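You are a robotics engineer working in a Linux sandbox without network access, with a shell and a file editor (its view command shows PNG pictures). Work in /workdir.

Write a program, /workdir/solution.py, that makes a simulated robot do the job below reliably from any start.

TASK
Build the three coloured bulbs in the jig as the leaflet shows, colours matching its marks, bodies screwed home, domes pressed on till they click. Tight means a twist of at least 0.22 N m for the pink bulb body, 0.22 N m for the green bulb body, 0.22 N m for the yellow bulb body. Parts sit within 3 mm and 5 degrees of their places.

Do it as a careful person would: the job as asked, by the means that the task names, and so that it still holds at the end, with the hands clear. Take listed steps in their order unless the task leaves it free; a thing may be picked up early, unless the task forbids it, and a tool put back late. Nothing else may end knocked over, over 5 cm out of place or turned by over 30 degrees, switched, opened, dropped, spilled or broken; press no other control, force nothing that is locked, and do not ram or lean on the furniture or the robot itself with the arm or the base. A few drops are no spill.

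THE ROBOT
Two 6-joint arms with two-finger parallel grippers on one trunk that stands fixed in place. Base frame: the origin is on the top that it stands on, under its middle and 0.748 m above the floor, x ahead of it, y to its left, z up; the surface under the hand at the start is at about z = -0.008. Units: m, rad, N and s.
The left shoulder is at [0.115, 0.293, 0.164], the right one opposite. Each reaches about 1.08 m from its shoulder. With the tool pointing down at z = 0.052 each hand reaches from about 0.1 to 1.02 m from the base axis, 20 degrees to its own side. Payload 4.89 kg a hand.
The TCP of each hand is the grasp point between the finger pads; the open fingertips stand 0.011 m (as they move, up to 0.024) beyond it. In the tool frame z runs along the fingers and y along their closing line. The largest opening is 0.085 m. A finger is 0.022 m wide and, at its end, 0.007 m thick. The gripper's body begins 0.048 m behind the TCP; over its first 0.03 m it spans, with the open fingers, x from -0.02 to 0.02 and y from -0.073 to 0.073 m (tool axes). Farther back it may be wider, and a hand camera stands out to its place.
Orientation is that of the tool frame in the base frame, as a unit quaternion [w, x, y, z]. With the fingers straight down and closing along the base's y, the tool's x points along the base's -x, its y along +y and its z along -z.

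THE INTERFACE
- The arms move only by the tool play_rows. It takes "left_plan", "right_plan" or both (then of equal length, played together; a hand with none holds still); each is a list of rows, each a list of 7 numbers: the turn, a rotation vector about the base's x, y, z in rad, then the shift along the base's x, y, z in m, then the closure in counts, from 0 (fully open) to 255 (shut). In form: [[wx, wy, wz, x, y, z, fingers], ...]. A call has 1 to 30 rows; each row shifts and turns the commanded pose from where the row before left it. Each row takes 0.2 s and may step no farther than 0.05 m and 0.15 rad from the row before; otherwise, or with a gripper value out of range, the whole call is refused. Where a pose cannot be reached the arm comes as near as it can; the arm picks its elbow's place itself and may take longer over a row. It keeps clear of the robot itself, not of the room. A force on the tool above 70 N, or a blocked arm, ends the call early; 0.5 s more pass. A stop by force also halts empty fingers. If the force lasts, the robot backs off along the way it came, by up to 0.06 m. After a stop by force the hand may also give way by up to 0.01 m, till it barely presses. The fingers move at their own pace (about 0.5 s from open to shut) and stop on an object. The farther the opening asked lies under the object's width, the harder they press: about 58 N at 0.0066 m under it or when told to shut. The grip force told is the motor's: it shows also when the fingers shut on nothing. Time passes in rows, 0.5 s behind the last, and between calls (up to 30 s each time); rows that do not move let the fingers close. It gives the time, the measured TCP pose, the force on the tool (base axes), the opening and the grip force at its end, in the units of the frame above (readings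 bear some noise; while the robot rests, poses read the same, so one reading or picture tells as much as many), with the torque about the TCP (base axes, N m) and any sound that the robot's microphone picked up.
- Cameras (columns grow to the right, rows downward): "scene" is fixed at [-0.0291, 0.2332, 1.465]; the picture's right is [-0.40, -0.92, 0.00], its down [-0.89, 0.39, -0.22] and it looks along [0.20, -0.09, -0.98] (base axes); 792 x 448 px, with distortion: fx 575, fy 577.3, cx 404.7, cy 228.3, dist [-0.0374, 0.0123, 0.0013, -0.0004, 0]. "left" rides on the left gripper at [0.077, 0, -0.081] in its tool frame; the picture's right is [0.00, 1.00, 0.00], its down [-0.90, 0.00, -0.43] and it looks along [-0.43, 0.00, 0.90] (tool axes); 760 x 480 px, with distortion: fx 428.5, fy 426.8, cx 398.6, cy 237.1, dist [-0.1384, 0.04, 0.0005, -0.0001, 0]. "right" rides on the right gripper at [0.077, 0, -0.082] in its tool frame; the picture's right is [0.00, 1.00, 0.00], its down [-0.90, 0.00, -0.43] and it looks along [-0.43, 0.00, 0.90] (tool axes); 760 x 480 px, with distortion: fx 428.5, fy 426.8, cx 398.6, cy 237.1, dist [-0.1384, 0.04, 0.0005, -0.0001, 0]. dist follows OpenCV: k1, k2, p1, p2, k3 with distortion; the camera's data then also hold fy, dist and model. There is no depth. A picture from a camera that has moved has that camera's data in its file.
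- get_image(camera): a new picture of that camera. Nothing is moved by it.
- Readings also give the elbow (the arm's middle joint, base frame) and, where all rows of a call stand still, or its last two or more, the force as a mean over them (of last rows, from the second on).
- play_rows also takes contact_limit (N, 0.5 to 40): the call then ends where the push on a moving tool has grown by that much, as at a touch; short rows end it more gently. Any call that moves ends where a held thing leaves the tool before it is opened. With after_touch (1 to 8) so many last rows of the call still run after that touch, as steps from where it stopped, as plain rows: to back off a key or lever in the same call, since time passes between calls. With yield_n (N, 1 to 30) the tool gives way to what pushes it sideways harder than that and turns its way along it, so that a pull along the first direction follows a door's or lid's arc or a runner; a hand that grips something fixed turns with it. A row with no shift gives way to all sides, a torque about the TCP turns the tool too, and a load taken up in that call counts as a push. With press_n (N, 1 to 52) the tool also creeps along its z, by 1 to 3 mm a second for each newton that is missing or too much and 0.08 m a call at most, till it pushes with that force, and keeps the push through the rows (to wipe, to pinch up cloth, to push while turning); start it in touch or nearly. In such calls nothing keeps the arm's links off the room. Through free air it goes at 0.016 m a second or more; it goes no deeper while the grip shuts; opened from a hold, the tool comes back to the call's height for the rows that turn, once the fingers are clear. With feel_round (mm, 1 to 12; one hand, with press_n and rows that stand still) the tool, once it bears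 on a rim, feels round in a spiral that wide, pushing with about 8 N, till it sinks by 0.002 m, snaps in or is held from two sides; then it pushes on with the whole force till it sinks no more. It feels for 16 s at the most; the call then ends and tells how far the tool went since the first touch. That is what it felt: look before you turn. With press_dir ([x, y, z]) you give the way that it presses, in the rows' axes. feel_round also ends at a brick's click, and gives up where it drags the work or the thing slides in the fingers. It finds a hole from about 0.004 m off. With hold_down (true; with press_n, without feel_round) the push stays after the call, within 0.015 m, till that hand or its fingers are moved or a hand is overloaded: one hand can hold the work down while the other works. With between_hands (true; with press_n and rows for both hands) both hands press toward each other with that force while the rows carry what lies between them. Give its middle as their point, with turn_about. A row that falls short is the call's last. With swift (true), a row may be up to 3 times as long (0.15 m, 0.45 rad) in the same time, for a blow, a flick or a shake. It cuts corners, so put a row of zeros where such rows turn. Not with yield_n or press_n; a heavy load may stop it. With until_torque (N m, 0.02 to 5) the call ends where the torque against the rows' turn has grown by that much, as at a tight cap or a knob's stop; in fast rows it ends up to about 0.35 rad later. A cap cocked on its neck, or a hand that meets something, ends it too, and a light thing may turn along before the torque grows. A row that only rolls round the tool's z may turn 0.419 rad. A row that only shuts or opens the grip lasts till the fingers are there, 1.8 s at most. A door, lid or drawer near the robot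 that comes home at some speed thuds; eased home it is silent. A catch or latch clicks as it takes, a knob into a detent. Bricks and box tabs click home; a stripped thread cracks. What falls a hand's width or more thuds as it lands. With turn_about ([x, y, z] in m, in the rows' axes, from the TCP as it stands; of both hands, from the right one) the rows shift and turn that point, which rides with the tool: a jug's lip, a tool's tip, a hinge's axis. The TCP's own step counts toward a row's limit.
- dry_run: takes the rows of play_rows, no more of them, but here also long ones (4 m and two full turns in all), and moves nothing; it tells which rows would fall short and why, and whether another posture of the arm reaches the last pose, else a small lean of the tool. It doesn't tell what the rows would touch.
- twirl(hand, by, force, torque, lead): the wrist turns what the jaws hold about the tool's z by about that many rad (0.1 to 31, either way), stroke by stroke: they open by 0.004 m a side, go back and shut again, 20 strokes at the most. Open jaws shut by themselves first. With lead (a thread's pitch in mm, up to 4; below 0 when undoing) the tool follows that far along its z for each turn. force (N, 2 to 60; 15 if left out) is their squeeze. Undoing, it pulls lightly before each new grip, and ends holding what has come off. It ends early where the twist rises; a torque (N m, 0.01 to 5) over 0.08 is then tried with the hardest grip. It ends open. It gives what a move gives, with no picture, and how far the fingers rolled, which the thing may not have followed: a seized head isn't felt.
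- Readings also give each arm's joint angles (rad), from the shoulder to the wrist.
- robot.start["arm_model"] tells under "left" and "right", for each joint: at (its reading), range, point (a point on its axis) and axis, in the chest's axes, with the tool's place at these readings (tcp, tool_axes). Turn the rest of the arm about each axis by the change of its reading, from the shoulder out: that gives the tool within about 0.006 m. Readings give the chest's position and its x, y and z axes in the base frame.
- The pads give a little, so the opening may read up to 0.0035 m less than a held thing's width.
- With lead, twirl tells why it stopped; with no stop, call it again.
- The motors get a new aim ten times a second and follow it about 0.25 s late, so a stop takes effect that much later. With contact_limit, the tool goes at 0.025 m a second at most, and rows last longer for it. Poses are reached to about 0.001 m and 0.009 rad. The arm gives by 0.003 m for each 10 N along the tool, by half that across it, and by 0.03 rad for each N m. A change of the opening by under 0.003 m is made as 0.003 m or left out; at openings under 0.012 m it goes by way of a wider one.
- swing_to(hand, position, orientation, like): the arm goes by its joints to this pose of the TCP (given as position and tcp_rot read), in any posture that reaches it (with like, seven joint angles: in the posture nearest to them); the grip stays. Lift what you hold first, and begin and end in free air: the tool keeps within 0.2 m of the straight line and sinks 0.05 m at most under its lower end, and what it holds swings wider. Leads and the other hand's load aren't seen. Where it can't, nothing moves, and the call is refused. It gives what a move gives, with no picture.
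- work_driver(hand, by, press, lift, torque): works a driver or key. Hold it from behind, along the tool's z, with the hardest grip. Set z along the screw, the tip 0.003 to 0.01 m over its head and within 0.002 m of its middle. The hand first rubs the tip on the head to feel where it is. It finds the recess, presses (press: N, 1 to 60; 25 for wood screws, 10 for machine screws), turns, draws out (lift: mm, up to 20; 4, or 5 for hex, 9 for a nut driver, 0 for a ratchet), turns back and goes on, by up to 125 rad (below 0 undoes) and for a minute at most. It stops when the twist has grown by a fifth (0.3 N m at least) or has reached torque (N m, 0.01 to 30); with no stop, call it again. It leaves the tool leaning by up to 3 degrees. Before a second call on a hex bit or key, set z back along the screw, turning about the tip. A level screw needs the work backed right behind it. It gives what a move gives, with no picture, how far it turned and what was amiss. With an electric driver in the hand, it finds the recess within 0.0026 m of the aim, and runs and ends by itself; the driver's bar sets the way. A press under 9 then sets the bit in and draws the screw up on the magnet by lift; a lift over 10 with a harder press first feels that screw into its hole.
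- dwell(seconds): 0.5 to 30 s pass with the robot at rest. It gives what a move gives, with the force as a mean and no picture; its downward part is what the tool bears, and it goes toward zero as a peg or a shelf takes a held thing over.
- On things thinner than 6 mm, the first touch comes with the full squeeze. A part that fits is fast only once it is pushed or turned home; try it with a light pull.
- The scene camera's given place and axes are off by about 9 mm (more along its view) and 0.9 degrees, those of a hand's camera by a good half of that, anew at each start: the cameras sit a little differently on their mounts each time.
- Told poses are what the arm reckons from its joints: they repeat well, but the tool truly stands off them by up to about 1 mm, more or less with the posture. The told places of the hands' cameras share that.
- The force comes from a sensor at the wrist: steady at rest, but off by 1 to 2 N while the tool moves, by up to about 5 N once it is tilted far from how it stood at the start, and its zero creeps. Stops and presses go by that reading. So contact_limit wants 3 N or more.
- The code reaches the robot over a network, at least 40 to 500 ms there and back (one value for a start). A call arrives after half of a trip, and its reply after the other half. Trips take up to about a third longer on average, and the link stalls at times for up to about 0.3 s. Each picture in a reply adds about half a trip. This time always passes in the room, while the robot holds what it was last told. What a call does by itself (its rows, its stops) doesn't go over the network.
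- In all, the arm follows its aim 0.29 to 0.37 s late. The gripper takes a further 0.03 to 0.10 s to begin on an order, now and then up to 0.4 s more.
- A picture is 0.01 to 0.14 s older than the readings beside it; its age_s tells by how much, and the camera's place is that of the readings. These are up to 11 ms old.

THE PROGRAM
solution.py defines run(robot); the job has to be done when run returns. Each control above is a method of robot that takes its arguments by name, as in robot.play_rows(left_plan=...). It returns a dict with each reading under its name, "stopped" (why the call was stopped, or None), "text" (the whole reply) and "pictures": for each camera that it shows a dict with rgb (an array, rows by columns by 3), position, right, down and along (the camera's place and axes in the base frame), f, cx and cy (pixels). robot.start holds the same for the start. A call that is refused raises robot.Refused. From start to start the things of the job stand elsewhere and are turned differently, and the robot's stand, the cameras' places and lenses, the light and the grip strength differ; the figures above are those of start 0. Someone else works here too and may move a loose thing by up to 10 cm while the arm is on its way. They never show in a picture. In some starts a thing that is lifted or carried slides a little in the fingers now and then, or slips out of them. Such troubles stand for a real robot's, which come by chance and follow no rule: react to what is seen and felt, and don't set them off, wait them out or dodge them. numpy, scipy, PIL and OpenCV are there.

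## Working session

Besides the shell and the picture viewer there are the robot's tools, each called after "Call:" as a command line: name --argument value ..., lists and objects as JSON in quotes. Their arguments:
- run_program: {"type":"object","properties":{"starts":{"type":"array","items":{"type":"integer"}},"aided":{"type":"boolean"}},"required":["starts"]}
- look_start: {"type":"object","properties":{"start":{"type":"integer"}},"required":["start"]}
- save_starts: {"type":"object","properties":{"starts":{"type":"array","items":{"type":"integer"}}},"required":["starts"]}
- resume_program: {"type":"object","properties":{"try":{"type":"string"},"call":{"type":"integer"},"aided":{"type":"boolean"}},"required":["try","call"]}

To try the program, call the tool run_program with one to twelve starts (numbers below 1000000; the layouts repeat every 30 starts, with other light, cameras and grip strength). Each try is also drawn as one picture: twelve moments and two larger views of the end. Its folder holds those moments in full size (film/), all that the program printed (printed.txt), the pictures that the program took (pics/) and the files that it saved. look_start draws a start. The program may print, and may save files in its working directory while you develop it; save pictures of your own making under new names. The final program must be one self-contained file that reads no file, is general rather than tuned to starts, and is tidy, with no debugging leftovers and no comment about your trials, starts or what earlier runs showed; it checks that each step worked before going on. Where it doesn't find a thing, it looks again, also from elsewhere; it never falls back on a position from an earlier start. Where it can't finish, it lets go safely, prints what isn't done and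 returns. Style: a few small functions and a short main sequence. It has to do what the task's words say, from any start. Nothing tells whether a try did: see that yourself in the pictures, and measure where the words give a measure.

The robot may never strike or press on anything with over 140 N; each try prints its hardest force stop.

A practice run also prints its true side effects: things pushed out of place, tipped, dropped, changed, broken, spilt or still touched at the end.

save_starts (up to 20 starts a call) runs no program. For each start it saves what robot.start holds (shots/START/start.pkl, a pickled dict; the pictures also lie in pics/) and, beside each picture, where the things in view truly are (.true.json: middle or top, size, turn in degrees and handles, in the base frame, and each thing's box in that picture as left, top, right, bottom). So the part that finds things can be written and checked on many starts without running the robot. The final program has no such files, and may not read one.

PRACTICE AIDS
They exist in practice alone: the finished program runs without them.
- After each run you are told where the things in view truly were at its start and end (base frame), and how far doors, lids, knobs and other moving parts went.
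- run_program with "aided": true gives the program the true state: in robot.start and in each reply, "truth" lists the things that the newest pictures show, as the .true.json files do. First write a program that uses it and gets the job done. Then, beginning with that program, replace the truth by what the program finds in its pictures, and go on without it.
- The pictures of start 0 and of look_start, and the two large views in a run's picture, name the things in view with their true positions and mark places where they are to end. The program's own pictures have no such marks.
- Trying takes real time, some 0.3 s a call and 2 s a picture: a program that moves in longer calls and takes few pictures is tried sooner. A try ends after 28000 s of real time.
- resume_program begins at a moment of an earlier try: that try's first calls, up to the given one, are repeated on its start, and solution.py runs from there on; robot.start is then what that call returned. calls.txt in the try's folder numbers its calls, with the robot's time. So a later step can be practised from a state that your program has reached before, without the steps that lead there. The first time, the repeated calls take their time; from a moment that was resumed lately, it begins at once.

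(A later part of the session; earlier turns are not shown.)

```bash
cd /workdir && ls && wc -l src/*
```

```text
base0.py
cal0.py
cover.py
drytest.py
fake.py
jig0.py
pics
runs
sheet.py
shots
solution.py
src
start0
tmp
truth.py
vis0.py
    8 src/00_head.py
   58 src/10_geometry.py
   67 src/15_parts.py
   71 src/20_arm.py
  143 src/50_hand.py
  347 total
```

```bash
cd /workdir && cat src/00_head.py src/10_geometry.py src/15_parts.py src/20_arm.py
```

```text
"""Builds three coloured bulbs in the jig: bodies, drivers, heat sinks, light discs, domes."""
from dataclasses import dataclass, replace

import cv2
import numpy as np
from scipy.optimize import least_squares
from scipy.spatial.transform import Rotation

# ---------------------------------------------------------------- geometry

UP = np.array([0.0, 0.0, 1.0])
DOWNWARD = np.diag([-1.0, 1.0, -1.0])


def unit(v):
    return v / np.maximum(np.linalg.norm(v, axis=-1, keepdims=True), 1e-12)


def turn(axis, angle):
    """Rotation matrices about the x, y or z axis."""
    return Rotation.from_rotvec(np.multiply.outer(angle, np.eye(3)["xyz".index(axis)])).as_matrix()


def pose_of(position=(0, 0, 0), rotation=np.eye(3)):
    position = np.asarray(position, float)
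    pose = np.zeros(np.broadcast_shapes(position.shape[:-1], rotation.shape[:-2]) + (4, 4))
    pose[..., :3, :3], pose[..., :3, 3], pose[..., 3, 3] = rotation, position, 1
    return pose


def moved(pose, change):
    """The pose turned about its own origin by change[:3] and shifted by change[3:]."""
    return pose_of(pose[:3, 3] + change[3:], Rotation.from_rotvec(change[:3]).as_matrix() @ pose[:3, :3])


def change_between(a, b):
    return np.r_[Rotation.from_matrix(b[:3, :3] @ a[:3, :3].T).as_rotvec(), b[:3, 3] - a[:3, 3]]


def raised(pose, height):
    return pose_of(UP * height) @ pose


def to_world(pose, points):
    return points @ np.swapaxes(pose[..., :3, :3], -1, -2) + (pose[..., None, :3, 3] if pose.ndim > 2 else pose[:3, 3])


def to_local(pose, points):
    return (points - pose[:3, 3]) @ pose[:3, :3]


def lean(pose):
    """Angle between the pose's z axis and straight up."""
    return np.arccos(np.clip(pose[..., 2, 2], -1, 1))


def distance_to(solid, points):
    """Signed distance to a box (pose, three half sizes) or a cylinder (pose, radius and half height)."""
    pose, half = solid
    p = abs(to_local(pose, points))
    if len(half) == 2:
        p = np.stack([np.hypot(p[..., 0], p[..., 1]), p[..., 2]], -1)
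    out = p - half
    return np.linalg.norm(np.maximum(out, 0), axis=-1) + np.minimum(out.max(-1), 0)


# ---------------------------------------------------------------- the parts

COLOURS = ("pink", "green", "yellow")


@dataclass(frozen=True, eq=False)
class Kind:
    """A turned part. Its outline lists radius and height in mm and the finish from there on, outside first."""
    name: str
    outline: tuple
    grip_width: float = 0.0
    tip_height: float = 0.0     # of the fingertips over the part's foot
    seat: float = 0.0           # of the placed part's foot over the table
    entry: float = 0.0          # how far over its seat the part is still free

    @property
    def corners(self):
        return np.array([corner[:2] for corner in self.outline]) / 1000

    @property
    def radius(self):
        return self.corners[:, 0].max()

    @property
    def height(self):
        return self.corners[:, 1].max()


BODY = Kind("bulb body", ((0, 0, "dull"), (10.5, 0, "dull"), (12.5, 3, "dull"), (12.5, 17, "pale"), (16.5, 34, "pale"),
                          (28, 50, "own"), (28, 62, "white"), (20, 62, "pale"), (20, 55, "pale"), (11, 36, "pale"),
                          (11, 26, "pale"), (0, 26, "")), 0.0555, 0.044, 0.0276, 0.019)
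DRIVER = Kind("bulb driver", ((0, 0, "blue"), (8.7, 0, "blue"), (9.6, 1, "blue"), (9.6, 26, "blue"), (8.7, 27, "blue"),
                              (6, 27, "pale"), (6, 44, "dull"), (6, 48, "pale"), (6, 51, "pale"), (4.5, 53, "pale"),
                              (0, 53, "")), 0.012, 0.035, 0.048, 0.04)
SINK = Kind("heat sink", ((6.2, 0, "white"), (19, 0, "dull"), (19, 6, "white"), (22.5, 6, "dull"), (22.5, 13.8, "white"),
                          (21.4, 15, "white"), (6.2, 15, "dull"), (6.2, 0, "")), 0.0455, 0.0075, 0.0781, 0.027)
DISC = Kind("light disc", ((6.2, 0, "own"), (20, 0, "own"), (20, 2, "own"), (10, 2, "pale"), (10, 12, "white"),
                           (6.2, 12, "dull"), (6.2, 0, "")), 0.0192, 0.0035, 0.093, 0.012)
DOME = Kind("bulb dome", ((26.5, 0, "own"), (28.3, 0, "own"), (28.3, 12, "own"), (27, 22, "own"), (21.5, 33.5, "own"),
                          (12.5, 40.5, "own"), (0, 42.5, "own"), (0, 40, "own"), (20, 32, "own"), (26.5, 12, "own"),
                          (26.5, 0, "")), 0.0555, 0.003, 0.0837, 0.026)


@dataclass(eq=False)
class Thing:
    kind: Kind
    colour: str
    pose: np.ndarray            # origin in the middle of the foot, z along the axis
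    score: float = 0.0

    @property
    def middle(self):
        return to_world(self.pose, UP * self.kind.height / 2)

    def solids(self):
        """A stack of three cylinders that covers the thing."""
        radii, heights = self.kind.corners.T
        levels = np.linspace(0, self.kind.height, 4)
        wide = [radii[(heights > a - 0.009) & (heights < b + 0.007)].max() for a, b in zip(levels, levels[1:])]
        return [(self.pose @ pose_of(UP * (a + levels[1] / 2)), (r, levels[1] / 2)) for a, r in zip(levels, wide)]

    def hull(self):
        """Points on the outside."""
        angles = np.arange(12) * np.pi / 6
        return to_world(self.pose, np.array([(r * np.cos(a), r * np.sin(a), h) for r, h in self.kind.corners[1:7] for a in angles]))


# ---------------------------------------------------------------- the arms' shape (the left mirrors the right)

MIRROR = {"right": np.eye(4), "left": np.diag([1.0, -1.0, 1.0, 1.0])}
HUB = np.array([0.06, -0.42, 0.1637])
UPPER_ARM, FOREARM, SIDESTEP, WRIST, TOOL = 0.425, 0.392, 0.134, 0.1, 0.242
JOINT_RANGE = np.array([[-2.9, -1.5, 0.3, -1.0, 0.3, -2.95], [2.9, 1.85, 2.8, 4.6, 2.84, 2.95]])
CAMERA_AT, CAMERA_ALONG = np.array([0.077, 0, -0.081]), np.array([-0.43, 0, 0.903])
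MAST = [(pose_of([0, 0, 0.04]), (0.055, 0.05)),
        (pose_of([-0.02, 0, 0.1]), (0.095, 0.03, 0.02)),
        (pose_of([-0.097, 0, 0.5], turn("y", -0.225)), (0.025, 0.42))]


def tool_pose(side, joints):
    swing, lift, elbow, pitch, yaw, roll = np.moveaxis(np.asarray(joints, float), -1, 0)
    slope = lift + elbow - pitch
    out = UPPER_ARM * np.sin(lift) + FOREARM * np.sin(lift + elbow) + WRIST * np.cos(slope)
    high = UPPER_ARM * np.cos(lift) + FOREARM * np.cos(lift + elbow) - WRIST * np.sin(slope)
    wrist = pose_of(np.stack([out, SIDESTEP + 0 * out, high], -1),
                    turn("y", slope) @ turn("x", np.pi / 2 - yaw) @ turn("z", -roll) @ DOWNWARD)
    return MIRROR[side] @ pose_of(HUB, turn("z", swing)) @ wrist @ pose_of(UP * TOOL) @ MIRROR[side]


def joints_for(side, poses):
    """Elbow-up joint angles for each tool pose, and whether the arm reaches it."""
    poses = MIRROR[side] @ poses @ MIRROR[side]
    x, y, z = (poses[:, :3, 3] - TOOL * poses[:, :3, 2] - HUB).T
    radius = np.maximum(np.hypot(x, y), SIDESTEP)
    swing = (np.arctan2(y, x) - np.arcsin(SIDESTEP / radius) + np.pi) % (2 * np.pi) - np.pi
    r = turn("z", -swing) @ poses[:, :3, :3] @ DOWNWARD
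    slope = np.arctan2(r[:, 0, 2], r[:, 2, 2])
    out, high = np.sqrt(radius ** 2 - SIDESTEP ** 2) - WRIST * np.cos(slope), z + WRIST * np.sin(slope)
    elbow = np.arccos(np.clip((out ** 2 + high ** 2 - UPPER_ARM ** 2 - FOREARM ** 2) / (2 * UPPER_ARM * FOREARM), -1, 1))
    lift = np.arctan2(out, high) - np.arctan2(FOREARM * np.sin(elbow), UPPER_ARM + FOREARM * np.cos(elbow))
    joints = np.stack([swing, lift, elbow, lift + elbow - slope, np.arccos(np.clip(-r[:, 1, 2], -1, 1)),
                       -np.arctan2(r[:, 1, 0], r[:, 1, 1])], -1)
    return joints, (radius > 0.17) & ((joints > JOINT_RANGE[0]) & (joints < JOINT_RANGE[1])).all(-1)


def arm_balls(side, joints):
    """Centres and radii of balls that cover the arm; the first 14 are its column, shoulder and upper arm."""
    swing, lift, elbow, pitch = joints.T[:4]
    across, zero = np.array([0.0, 1.0, 0.0]), np.zeros((len(joints), 3))
    bend = turn("y", lift)[..., 2] * UPPER_ARM
    end = bend + turn("y", lift + elbow)[..., 2] * FOREARM
    knuckle, ahead = end + SIDESTEP * across, turn("y", lift + elbow - pitch)[..., 0]
    links = [(zero - 0.15 * UP, zero, 0.078, 4), (zero + 0.08 * across, zero + 0.15 * across, 0.068, 2),
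             (zero + 0.138 * across, bend + 0.138 * across, 0.058, 8), (bend + 0.15 * across, bend, 0.068, 3),
             (bend, end, 0.048, 8), (end - 0.015 * across, knuckle, 0.046, 4),
             (knuckle - 0.02 * ahead, knuckle + WRIST * ahead, 0.046, 3)]
    centres = np.concatenate([np.linspace(a, b, n, axis=1) for a, b, _, n in links], 1)
    radii = np.concatenate([[radius] * n for _, _, radius, n in links])
    return to_world(MIRROR[side] @ pose_of(HUB, turn("z", swing)), centres), radii


def fingertip(opening):
    """How far the fingertips stand beyond the TCP."""
    return np.sqrt(0.057 ** 2 - (opening / 2 - 0.005) ** 2) - 0.0328


def hand_balls(opening):
    """Rows of x, y, z, radius in the tool frame that cover the gripper and its camera."""
    y, tip = opening / 2, fingertip(opening)
    finger = [(x, y + 0.0037, tip - back, 0.0045) for x in (-0.0075, 0, 0.0075) for back in (0.0042, 0.012)]
    finger += [(x * wide, y + out, tip - back, radius) for x in (-1, 1) for wide, out, back, radius in
               ((0.005, 0.007, 0.022, 0.008), (0.004, 0.01, 0.034, 0.011), (0.006, 0.015, 0.048, 0.015))]
    finger += [(0, 0.024 + 0.75 * y, tip - 0.066, 0.02), (0, 0.043 + 0.25 * y, -0.066, 0.021)]
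    stem = [(0, 0, z, 0.042) for z in np.linspace(-0.09, -0.26, 6)]
    camera = [(0.05, 0, -0.115, 0.025), (0.085, -0.012, -0.094, 0.026), (0.085, 0.012, -0.094, 0.026)]
    return np.vstack([finger, np.array(finger) * [1, -1, 1, 1], stem, camera])
```

```bash
cd /workdir && cat src/50_hand.py tmp/t_survey.py fake.py
```

```text
# ---------------------------------------------------------------- moving a hand

WIDE = 0.085
PARKED = np.array([-2.75, -0.35, 1.95, 1.6, np.pi / 2, 0])


class Trouble(Exception):
    """A step did not work."""


def gap(centres, radii, other_centres, other_radii):
    apart = np.linalg.norm(centres[:, :, None] - other_centres[:, None], axis=-1)
    return (apart - radii[:, None] - other_radii).min((1, 2))


class Hand:
    def __init__(self, bench, side):
        self.bench, self.side = bench, side
        self.aim, self.free_moves = self.pose, 1
        self.closure, self.load = 0.0, None
        self.camera_error = np.zeros(6)

    def read(self, name):
        return np.array(self.bench.reading[f"{self.side}_{name}"])

    @property
    def pose(self):
        return pose_of(self.read("position"), Rotation.from_quat(np.roll(self.read("tcp_rot"), -1)).as_matrix())

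    @property
    def other(self):
        return next(hand for hand in self.bench.hands if hand is not self)

    def balls(self, poses, opening):
        centres, radii = arm_balls(self.side, joints_for(self.side, poses)[0])
        hand = hand_balls(opening)
        return np.concatenate([centres, to_world(poses, hand[:, :3])], 1), np.r_[radii, hand[:, 3]]

    def clearance(self, poses, opening, load=None, ignore=None, other_at=None):
        """Room left round the arm, the hand and its load at each pose; below zero where the pose can't be taken."""
        room = np.full(len(poses), -1.0)
        usable = joints_for(self.side, poses)[1]
        if not usable.any():
            return room
        other_at = tool_pose(self.other.side, PARKED) if other_at is None else other_at
        centres, radii = self.balls(poses[usable], opening)
        gaps = [gap(centres[:, 25:], radii[25:], centres[:, :14], radii[:14]) - 0.02,
                gap(centres[:, -3:], radii[-3:], centres[:, 17:25], radii[17:25]) - 0.015,
                gap(centres[:, 6:], radii[6:], *self.other.balls(other_at[None], WIDE)) - 0.012]
        centres, radii = centres[:, 6:], radii[6:] + 0.008 * (radii[6:] > 0.024)
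        gaps.append(np.where((centres[..., 2] - radii).min(1) > self.bench.table + 0.001, 1.0, -1.0))
        if load is not None:
            carried = to_world(poses[usable], load.hull())
            centres, radii = np.concatenate([centres, carried], 1), np.r_[radii, np.full(carried.shape[1], 0.002)]
        gaps += [(distance_to(solid, centres) - radii).min(1) for solid in self.bench.solids(ignore)]
        room[usable] = np.min(gaps, 0)
        return room

    def play(self, poses, **options):
        """Run through the poses, one a row. Returns False if the move was stopped early."""
        for first in range(0, len(poses), 30):
            part = [self.aim, *poses[first:first + 30]]
            rows = [[*map(float, change_between(a, b)), self.closure] for a, b in zip(part, part[1:])]
            self.bench.reading = self.bench.robot.play_rows(**{f"{self.side}_plan": rows}, **options)
            stopped = self.bench.reading["stopped"]
            # Rows count from the commanded pose, which is not told: it is averaged from the measured ones.
            miss = change_between(part[-1], self.pose)
            upset = stopped or "press_n" in options or "yield_n" in options or np.linalg.norm(miss * [0.1, 0.1, 0.1, 1, 1, 1]) > 0.0015
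            self.free_moves = 0 if upset else min(self.free_moves + 1, 5)
            self.aim = moved(part[-1], miss / max(self.free_moves, 1))
            if stopped:
                return False
        return True

    def slide(self, pose, step=0.025, **options):
        """Move in a straight line."""
        change = change_between(self.aim, pose)
        count = int(max(np.linalg.norm(change[:3]) / 0.14, np.linalg.norm(change[3:]) / step)) + 1
        return self.play([moved(self.aim, change * (i + 1) / count) for i in range(count)], **options)

    def open_to(self, width):
        self.closure = float(np.clip(255 * (1 - width / WIDE), 0, 255))
        self.play([self.aim])

    def sweep(self, stops):
        """Poses, a row apart, that join the stops with the joints turning evenly and the height changing evenly."""
        joints, poses = joints_for(self.side, np.array(stops))[0], []
        for a, b, start, end in zip(joints, joints[1:], stops, stops[1:]):
            rough = tool_pose(self.side, np.linspace(a, b, 9))
            changes = np.array([change_between(p, q) for p, q in zip(rough, rough[1:])]).reshape(-1, 2, 3)
            count = int(8 * (np.linalg.norm(changes, axis=2) / [0.135, 0.038]).max()) + 2
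            leg = tool_pose(self.side, np.linspace(a, b, count))
            leg[:, 2, 3] = np.linspace(start[2, 3], end[2, 3], count)
            poses += list(leg[1:])
        return np.array(poses)

    def routes(self, goal):
        """Lists of stops from here to the goal, the low and direct ones first."""
        here = self.aim
        yield [here, goal]
        middle = joints_for(self.side, np.array([here, goal]))[0].mean(0)
        folded = tool_pose(self.side, [middle[0], *PARKED[1:5], middle[5]])
        heights = sorted({max(h, here[2, 3], goal[2, 3]) for h in (0.11, 0.14, 0.17, 0.21, 0.26, 0.33, 0.42)})
        for detour in ([], [folded]):
            for height in heights:
                for back in (lambda p: raised(p, height - p[2, 3]), lambda p: p @ pose_of(UP * (p[2, 3] - height))):
                    yield [here, back(here), *detour, back(goal), goal]
        yield [here, folded, goal]

    def travel(self, goal):
        """Go to the pose on a way that is clear of everything known."""
        def room(poses):
            return self.clearance(poses, float(self.read("opening")), self.load, other_at=self.other.pose)
        ends = np.array([self.aim, goal])
        tight = room(ends) - 0.003
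        for margin in (0.015, 0.003):
            for stops in self.routes(goal):
                if not joints_for(self.side, np.array(stops[1:]))[1].all():
                    continue
                poses = self.sweep(stops)
                halves = np.array([moved(a, change_between(a, b) / 2) for a, b in zip([self.aim, *poses], poses)])
                tested = np.concatenate([poses, halves])
                away = np.linalg.norm(tested[:, None, :3, 3] - ends[:, :3, 3], axis=2)
                if (room(tested) >= np.minimum(margin, (tight + 0.1 * np.maximum(away - 0.04, 0)).min(1))).all():
                    return self.arrive(poses)
        raise Trouble(f"the {self.side} arm finds no clear way")

    def arrive(self, poses):
        if not self.play(poses) or np.linalg.norm(self.pose[:3, 3] - poses[-1][:3, 3]) > 0.006:
            raise Trouble(f"the {self.side} hand did not arrive: {self.bench.reading['stopped']}")

    def park(self):
        rest = tool_pose(self.side, PARKED)
        if np.linalg.norm(self.pose[:3, 3] - rest[:3, 3]) > 0.02:
            self.travel(rest)


def viewpoint(point, heading, distance, tilt=0.0):
    """Tool pose whose camera looks at the point, facing the heading; a tilt of 0.44 looks straight down."""
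    rotation = turn("z", heading) @ turn("y", tilt) @ DOWNWARD
    return pose_of(point - rotation @ (CAMERA_AT + CAMERA_ALONG * distance), rotation)


class Bench:
    def __init__(s,robot):
        s.robot=robot; s.reading=robot.start; s.table=-0.005; s.loose=[]; s.fixed=[(pose_of([.72,0,.1]),(.17,.5,.165)),(pose_of([.38,0,.03]),(.2,.7,.04))]
        s.hands=[Hand(s,'left'),Hand(s,'right')]
    def solids(s,ignore=None): return MAST+s.fixed+[x for t in s.loose if t is not ignore for x in t.solids()]
SURVEY=[(.4,-.55,-60,.45,.3),(.35,-.5,100,.45,.3),(.5,-.15,180,.45,.3),(.35,-.1,90,.45,.3),(.5,-.05,0,.47,.1),(.15,.1,30,.45,.3),(0,.25,0,.45,.3)]
def vp(side,x,y,h,d,t):
    return MIRROR[side]@viewpoint(np.array([x,y,0]),np.radians(h),d,t)@MIRROR[side]
KN={'body':BODY,'driver':DRIVER,'sink':SINK,'disc':DISC,'dome':DOME}
def truth(r):
    out=[]
    for t in r['truth']:
        k=KN.get(t['name'].split()[-1])
        if k: out.append(Thing(k,t['name'].split()[0],pose_of(np.array(t['centre'])-UP*k.height/2),t['tilt']))
    return out
def run(robot):
    b=Bench(robot)
    for h in b.hands: h.slide(raised(h.aim,.36-h.aim[2,3]))
    for h in b.hands[::-1]:
        h.other.park()
        for v in SURVEY:
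            h.travel(vp(h.side,*v)); r=robot.get_image(camera=h.side)
    if 'truth' not in r: return
    b.loose=truth(r); lf=[t for t in r['truth']+robot.start['truth'] if t['name']=='leaflet'][0]; b.table=lf['foot_top_z'][0]
    ym=np.mean([t.middle[1] for t in truth(robot.start)])
    b.loose+= [t for t in truth(robot.start) if all(np.linalg.norm(t.middle-u.middle)>.02 for u in b.loose)]
    b.fixed=[(pose_of([.345,ym,0.02]),(.12,.25,.025)),(pose_of(lf['centre'],turn('z',np.radians(lf['yaw']))),np.array(lf['size'])/2)]
    done={}
    for h in b.hands:
        h.other.park()
        for t in list(b.loose):
            if t.score or done.get(id(t)) or sum(done.values())>=8 or t.pose[2,3]>b.table+.003: continue
            k=t.kind; op=min(WIDE,k.grip_width+.025); gh=k.tip_height+fingertip(k.grip_width)
            G=pose_of(t.pose[:3,3]+UP*gh,turn('z',np.arange(24)*np.pi/12)@DOWNWARD)
            c=np.minimum(h.clearance(G,op,ignore=t),h.clearance(raised(G,.12),op,ignore=t))
            if c.max()<.008: continue
            g=G[c.argmax()]; done[id(t)]=1
            try:
                h.open_to(op); h.travel(raised(g,.1))
                def now(p):
                    r=robot.get_image(camera=h.side); c=[u for u in truth(r) if u.kind is k and u.colour==t.colour]
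                    return min(c,key=lambda u:np.linalg.norm(u.middle-p)) if c else None
                u=now(t.middle)
                if u is None or np.linalg.norm(u.middle-t.middle)>.002: print('MOVED',k.name,t.middle,u and (u.middle,u.score),b.reading['t']); t.pose=t.pose if u is None else u.pose; continue
                h.slide(raised(g,.04)); 
                if not h.slide(g,.005,contact_limit=6): print('bump',k.name); h.slide(raised(g,.1)); continue
                h.open_to(0); o0=float(h.read('opening')); b.loose.remove(t); b.loose.append(t)
                off=t.middle-h.pose[:3,3]; log=[]
                for i,z in enumerate((.06,.12,.06,.12,.03)):
                    ok=h.slide(raised(g,z),.01)
                    c=[u for u in truth(b.reading) if u.kind is k and u.colour==t.colour]; u=min(c,key=lambda u:np.linalg.norm(u.middle[:2]-t.middle[:2]))
                    log.append((((u.middle-h.pose[:3,3]-off)@g[:3,:3]*1000).round().astype(int).tolist(),u.score,float(h.read('opening'))))
                    if not ok: print('STOP',b.reading['stopped'],b.reading.get('heard')); break
                big=max(max(map(abs,l[0]))+l[1] for l in log)>2
                print(b.reading['t'],h.side,k.name,o0,float(h.read('finger_force')),log if big else '')
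                if big: robot.get_image(camera=h.side)
                if ok: h.slide(raised(g,-.003),.003,contact_limit=4)
                h.open_to(op); h.slide(raised(g,.12))
                if big: u=now(t.middle); print('   after',u and (u.middle-t.middle,u.score))
            except Trouble as e: print('TROUBLE',e)
    print(' '*3000)
import pickle,numpy as np,sys
from scipy.spatial.transform import Rotation
class Fake:
    class Refused(Exception): pass
    def __init__(s,n):
        s.start=pickle.load(open(f'/workdir/shots/{n}/start.pkl','rb')); s.st={k:v for k,v in s.start.items() if k!='pictures'}; s.rows=0
    def play_rows(s,**k):
        for side in ('left','right'):
            for r in k.get(side+'_plan',[]):
                assert np.linalg.norm(r[:3])<=.15 and np.linalg.norm(r[3:6])<=.05,r
                s.st[side+'_position']=list(np.array(s.st[side+'_position'])+r[3:6]); s.rows+=1
                s.st[side+'_tcp_rot']=list((Rotation.from_rotvec(r[:3])*Rotation.from_quat(s.st[side+'_tcp_rot'],scalar_first=True)).as_quat(scalar_first=True))
        return dict(s.st)
    def get_image(s,camera): print(camera,np.round(s.st[camera+'_position'],3),s.rows); return {}
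```

```bash
cd /workdir && cat vis0.py cal0.py truth.py sheet.py; ls runs runs/012_start1 runs/012_start1/pics | head -100; cat runs/012_start1/pics/$(ls runs/012_start1/pics | grep json | head -1)
```

```text
import numpy as np, cv2, json, glob
from scipy.spatial.transform import Rotation as Rot
from scipy.ndimage import map_coordinates
from scipy.optimize import least_squares
class Pic:
    def __init__(s,f):
        s.f=f; d=json.load(open(f[:-4]+'.json')); s.d=d
        s.bgr=cv2.imread(f); s.p0=np.array(d['position']); R=np.array([d['right'],d['down'],d['along']]).T
        s.R0=Rot.from_matrix(R).as_matrix(); s.set(np.zeros(6))
    def set(s,c):
        s.p=s.p0+s.R0@c[:3]; s.R=s.R0@Rot.from_rotvec(c[3:]).as_matrix(); return s
    def proj(s,P):
        Q=(np.asarray(P)-s.p)@s.R; x=Q[...,0]/Q[...,2]; y=Q[...,1]/Q[...,2]; r=x*x+y*y
        k1,k2,p1,p2,k3=s.d['dist']; g=1+r*(k1+r*(k2+r*k3))
        return np.stack([s.d['f']*(x*g+2*p1*x*y+p2*(r+2*x*x))+s.d['cx'], s.d['fy']*(y*g+p1*(r+2*y*y)+2*p2*x*y)+s.d['cy']],-1)
    def sample(s,P):
        uv=s.proj(P).astype(np.float32); return cv2.remap(s.bgr,uv[...,0],uv[...,1],cv2.INTER_CUBIC)
    def zoom(s,c,half,n=380):
        c=np.array(c,float); v=c-s.p; v/=np.linalg.norm(v); r=np.cross(v,[0,0,1]); r/=np.linalg.norm(r); u=np.cross(r,v)
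        t=np.linspace(-half,half,n); return s.sample(c+t[None,:,None]*r-t[:,None,None]*u)
def edges(pic,c,r,pol,rng,n=48,chan=None):
    a=np.arange(n)*2*np.pi/n; d=np.stack([np.cos(a),np.sin(a),0*a],1)
    uv=pic.proj(c+r*d); t=pic.proj(c+r*d+1e-5*np.cross([0,0,1],d))-uv; nn=np.stack([t[:,1],-t[:,0]],1); nn/=np.linalg.norm(nn,axis=1)[:,None]
    nn*=np.sign((nn*(uv-pic.proj(c))).sum(1))[:,None]
    s=np.arange(-rng,rng+.01,.25); Q=uv[:,None]+s[None,:,None]*nn[:,None]
    g=((pic.bgr/255.)**1.0).min(2) if chan is None else chan
    g=cv2.GaussianBlur(g,(0,0),0.7)
    v=map_coordinates(g,[Q[...,1],Q[...,0]],order=3); gr=np.gradient(v,axis=1)*pol*4
    i=gr.argmax(1); ok=(i>0)&(i<len(s)-1)&(gr.max(1)>0.02)&(uv[:,0]>8)&(uv[:,0]<750)&(uv[:,1]>8)&(uv[:,1]<470)
    i=np.clip(i,1,len(s)-2); k=np.arange(n); a_,b_,c_=gr[k,i-1],gr[k,i],gr[k,i+1]
    off=s[i]+.25*0.5*(a_-c_)/(a_-2*b_+c_-1e-12)
    return d[ok],(uv+off[:,None]*nn)[ok],nn[ok]
import pickle
def P0(n,run='005_start0'):
    c=pickle.load(open('/workdir/tmp/cal0.pkl','rb')); return Pic(f'/workdir/runs/{run}/pics/{n}.png').set(c[n.split('_')[1]])
def overlay(p,foot,prof,half,n=500,axis=(0,0,1)):
    foot=np.array(foot,float); prof=np.array(prof)/1000; ax=np.array(axis,float); c=foot+ax*prof[:,1].max()/2
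    im=p.zoom(c,half,n); im=(255*(im/255.)**0.7).astype(np.uint8)
    v=c-p.p; D=np.linalg.norm(v); v/=D; r=np.cross(v,[0,0,1]); r/=np.linalg.norm(r); u=np.cross(r,v)
    a=np.linspace(0,2*np.pi,36,endpoint=False); e1=np.cross(v,ax); e1/=np.linalg.norm(e1); e2=np.cross(ax,e1)
    cols=[(0,0,255),(0,255,0),(255,255,0),(255,0,255)]
    for i,(rr,h) in enumerate(prof):
        Q=foot+h*ax+rr*(np.cos(a)[:,None]*e1+np.sin(a)[:,None]*e2)-p.p; Q=Q*(D/(Q@v))[:,None]
        for x,y in zip((Q@r/half+1)/2*(n-1),(1-Q@u/half)/2*(n-1)): cv2.circle(im,(int(x*16),int(y*16)),16,cols[i%4],-1,cv2.LINE_AA,4)
    return im
def side(p,foot,half,n=500):
    foot=np.array(foot,float); v=foot-p.p; r=np.cross(v,[0,0,1]); r/=np.linalg.norm(r)
    t=np.linspace(-half,half,n); im=p.sample(foot+t[None,:,None]*r+(half-.005-t[:,None,None])*np.array([0,0,1.]))
    im=(255*(im/255.)**0.7).astype(np.uint8)
    for a in range(-50,80,5):
        for b in range(0,80,5):
            cv2.circle(im,(int((a/1000/half+1)/2*(n-1)),int((2*half-.005-b/1000)/2/half*(n-1))),2 if a%10==0 and b%10==0 else 1,(0,0,255) if a==0 or b==0 else (0,255,0),-1)
    return im
def ortho(p,c,z,hx,hy,res=.0004,yaw=0):
    a=np.arange(-hx,hx,res); b=np.arange(-hy,hy,res); e=np.array([np.cos(yaw),np.sin(yaw),0]); f=np.cross([0,0,1],e)
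    return p.sample(np.array([c[0],c[1],z])-a[:,None,None]*e-b[None,:,None]*f)
from vis0 import *
import pickle
np.set_printoptions(precision=4,suppress=True,linewidth=150)
objs=[('body',[.386,.06,.060]),('body',[.158,.029,.054]),('body',[.492,.239,.054]),('sink',[.372,.377,.007]),('sink',[.51,-.003,.007]),('disc',[.307,-.219,.004]),('disc',[.19,-.172,.004])]
rad0={'body':[.0275,.019],'sink':[.0215,.0062],'disc':[.0095,.0062]}
out={}
for cam in ('right','left'):
    pics=[Pic(f) for f in sorted(glob.glob(f'runs/00[45]_start0/pics/*_{cam}.png')) if '000_' not in f]
    x=np.r_[np.zeros(6),np.array([o[1] for o in objs]).ravel(),sum(rad0.values(),[])]; x0=x.copy()
    K=list(rad0); no=len(objs)
    for it,rng in enumerate((9,5,3,2,2)):
        obs=[]
        for p in pics:
            p.set(x[:6]); ch=(p.bgr/255.).min(2)
            for j,(k,_) in enumerate(objs):
                c=x[6+3*j:9+3*j]; q=(c-p.p)@p.R
                if q[2]<.05 or abs(q[0]/q[2])>.9 or abs(q[1]/q[2])>.55 or np.linalg.norm(q)>.42: continue
                uv=p.proj(c)
                if uv[1]>280 and abs(uv[0]-398)>90: continue
                if (p.p-c)[2]/np.linalg.norm(q)<.5: continue
                if it<2 and k!='body': continue
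                for e,pol in ((0,-1),(1,1)):
                    if k!='body' and e==0: continue
                    ri=6+3*no+2*K.index(k)+e
                    d,u,n=edges(p,c,x[ri],pol,rng*(2 if it==0 else 1),chan=ch)
                    if len(d)>20: obs.append((p,j,ri,d,u,n,pol))
        def res(x,split=False):
            r=[((p.set(x[:6]).proj(x[6+3*j:9+3*j]+x[ri]*d)-u)*n).sum(1) for p,j,ri,d,u,n,pol in obs]
            return r if split else np.r_[np.concatenate(r),(x-x0)/0.01]
        x=least_squares(res,x,loss='soft_l1',f_scale=.5,x_scale=1e-3).x
    r=res(x,True); print(cam,len(obs),'cal',x[:6],'rms',np.sqrt(np.mean(np.concatenate(r)**2)),'med',np.median(abs(np.concatenate(r))))
    print(((x-x0)[6:6+3*no].reshape(-1,3)*1000).round(1).tolist(),x[6+3*no:]*1000)
    print([ (o[0].f[-13:-10],o[1],round(float(np.sqrt(np.mean(a**2))),2)) for o,a in zip(obs,r) if o[6]==1])
    out[cam]=x[:6]; out[cam+'obj']=x[6:6+3*no].reshape(-1,3)
pickle.dump(out,open('tmp/cal0.pkl','wb'))
import json,pickle,glob,os
def things(s):
    T={}
    for c in ('scene','left','right'):
        for t in json.load(open(f'/workdir/shots/{s}/pics/000_{c}.true.json'))['things']:
            T[(t['name'],tuple(t['centre']))]=t
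    return T
import sys,cv2,numpy as np
# usage: sheet.py out cols scale [-r] files...
out,cols,sc=sys.argv[1],int(sys.argv[2]),float(sys.argv[3]); fs=sys.argv[4:]
rot='-r' in fs; fs=[f for f in fs if f!='-r']
ims=[]
for f in fs:
    im=cv2.imread(f)
    if rot: im=im[::-1,::-1].copy()
    im=cv2.resize(im,(int(760*sc),int(480*sc)),interpolation=cv2.INTER_AREA if sc<1 else cv2.INTER_CUBIC)
    cv2.putText(im,f.split('/')[-1][:-4],(5,15),0,0.5,(0,255,255),1); ims.append(im)
while len(ims)%cols: ims.append(ims[0]*0)
cv2.imwrite(out,np.vstack([np.hstack(ims[i:i+cols]) for i in range(0,len(ims),cols)]))
runs:
002_start1
004_start0
005_start0
007_start0
008_start0
009_start0
010_start0
011_start4
012_start1
012_start2
012_start3
012_start5
012_start7
012_start8

runs/012_start1:
calls.txt
film
film.png
pics
printed.txt
solution.py

runs/012_start1/pics:
000_left.json
000_left.png
000_right.json
000_right.png
000_scene.json
000_scene.png
008_right.json
008_right.png
011_right.json
011_right.png
013_right.json
013_right.png
016_right.json
016_right.png
018_right.json
018_right.png
021_right.json
021_right.png
023_right.json
023_right.png
031_left.json
031_left.png
034_left.json
034_left.png
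036_left.json
036_left.png
039_left.json
039_left.png
041_left.json
041_left.png
044_left.json
044_left.png
046_left.json
046_left.png
050_left.json
050_left.png
068_left.json
068_left.png
085_left.json
085_left.png
104_left.json
104_left.png
125_right.json
125_right.png
141_right.json
141_right.png
{"position": [0.4566, 0.3473, 0.4219], "right": [0.0023, 1.0, 0.0004], "down": [0.9027, -0.0022, 0.4302], "along": [0.4302, -0.0006, -0.9027], "f": 428.5, "cx": 398.6, "cy": 237.1, "fy": 426.8, "dist": [-0.1384, 0.04, 0.0005, -0.0001, 0], "model": "radial", "age_s": 0.133}
```

```bash
cd /workdir && python sheet.py tmp/s.png 3 0.7 $(ls runs/012_start1/pics/*.png | head -15 | tail -12)
```

```text
(no output)
```

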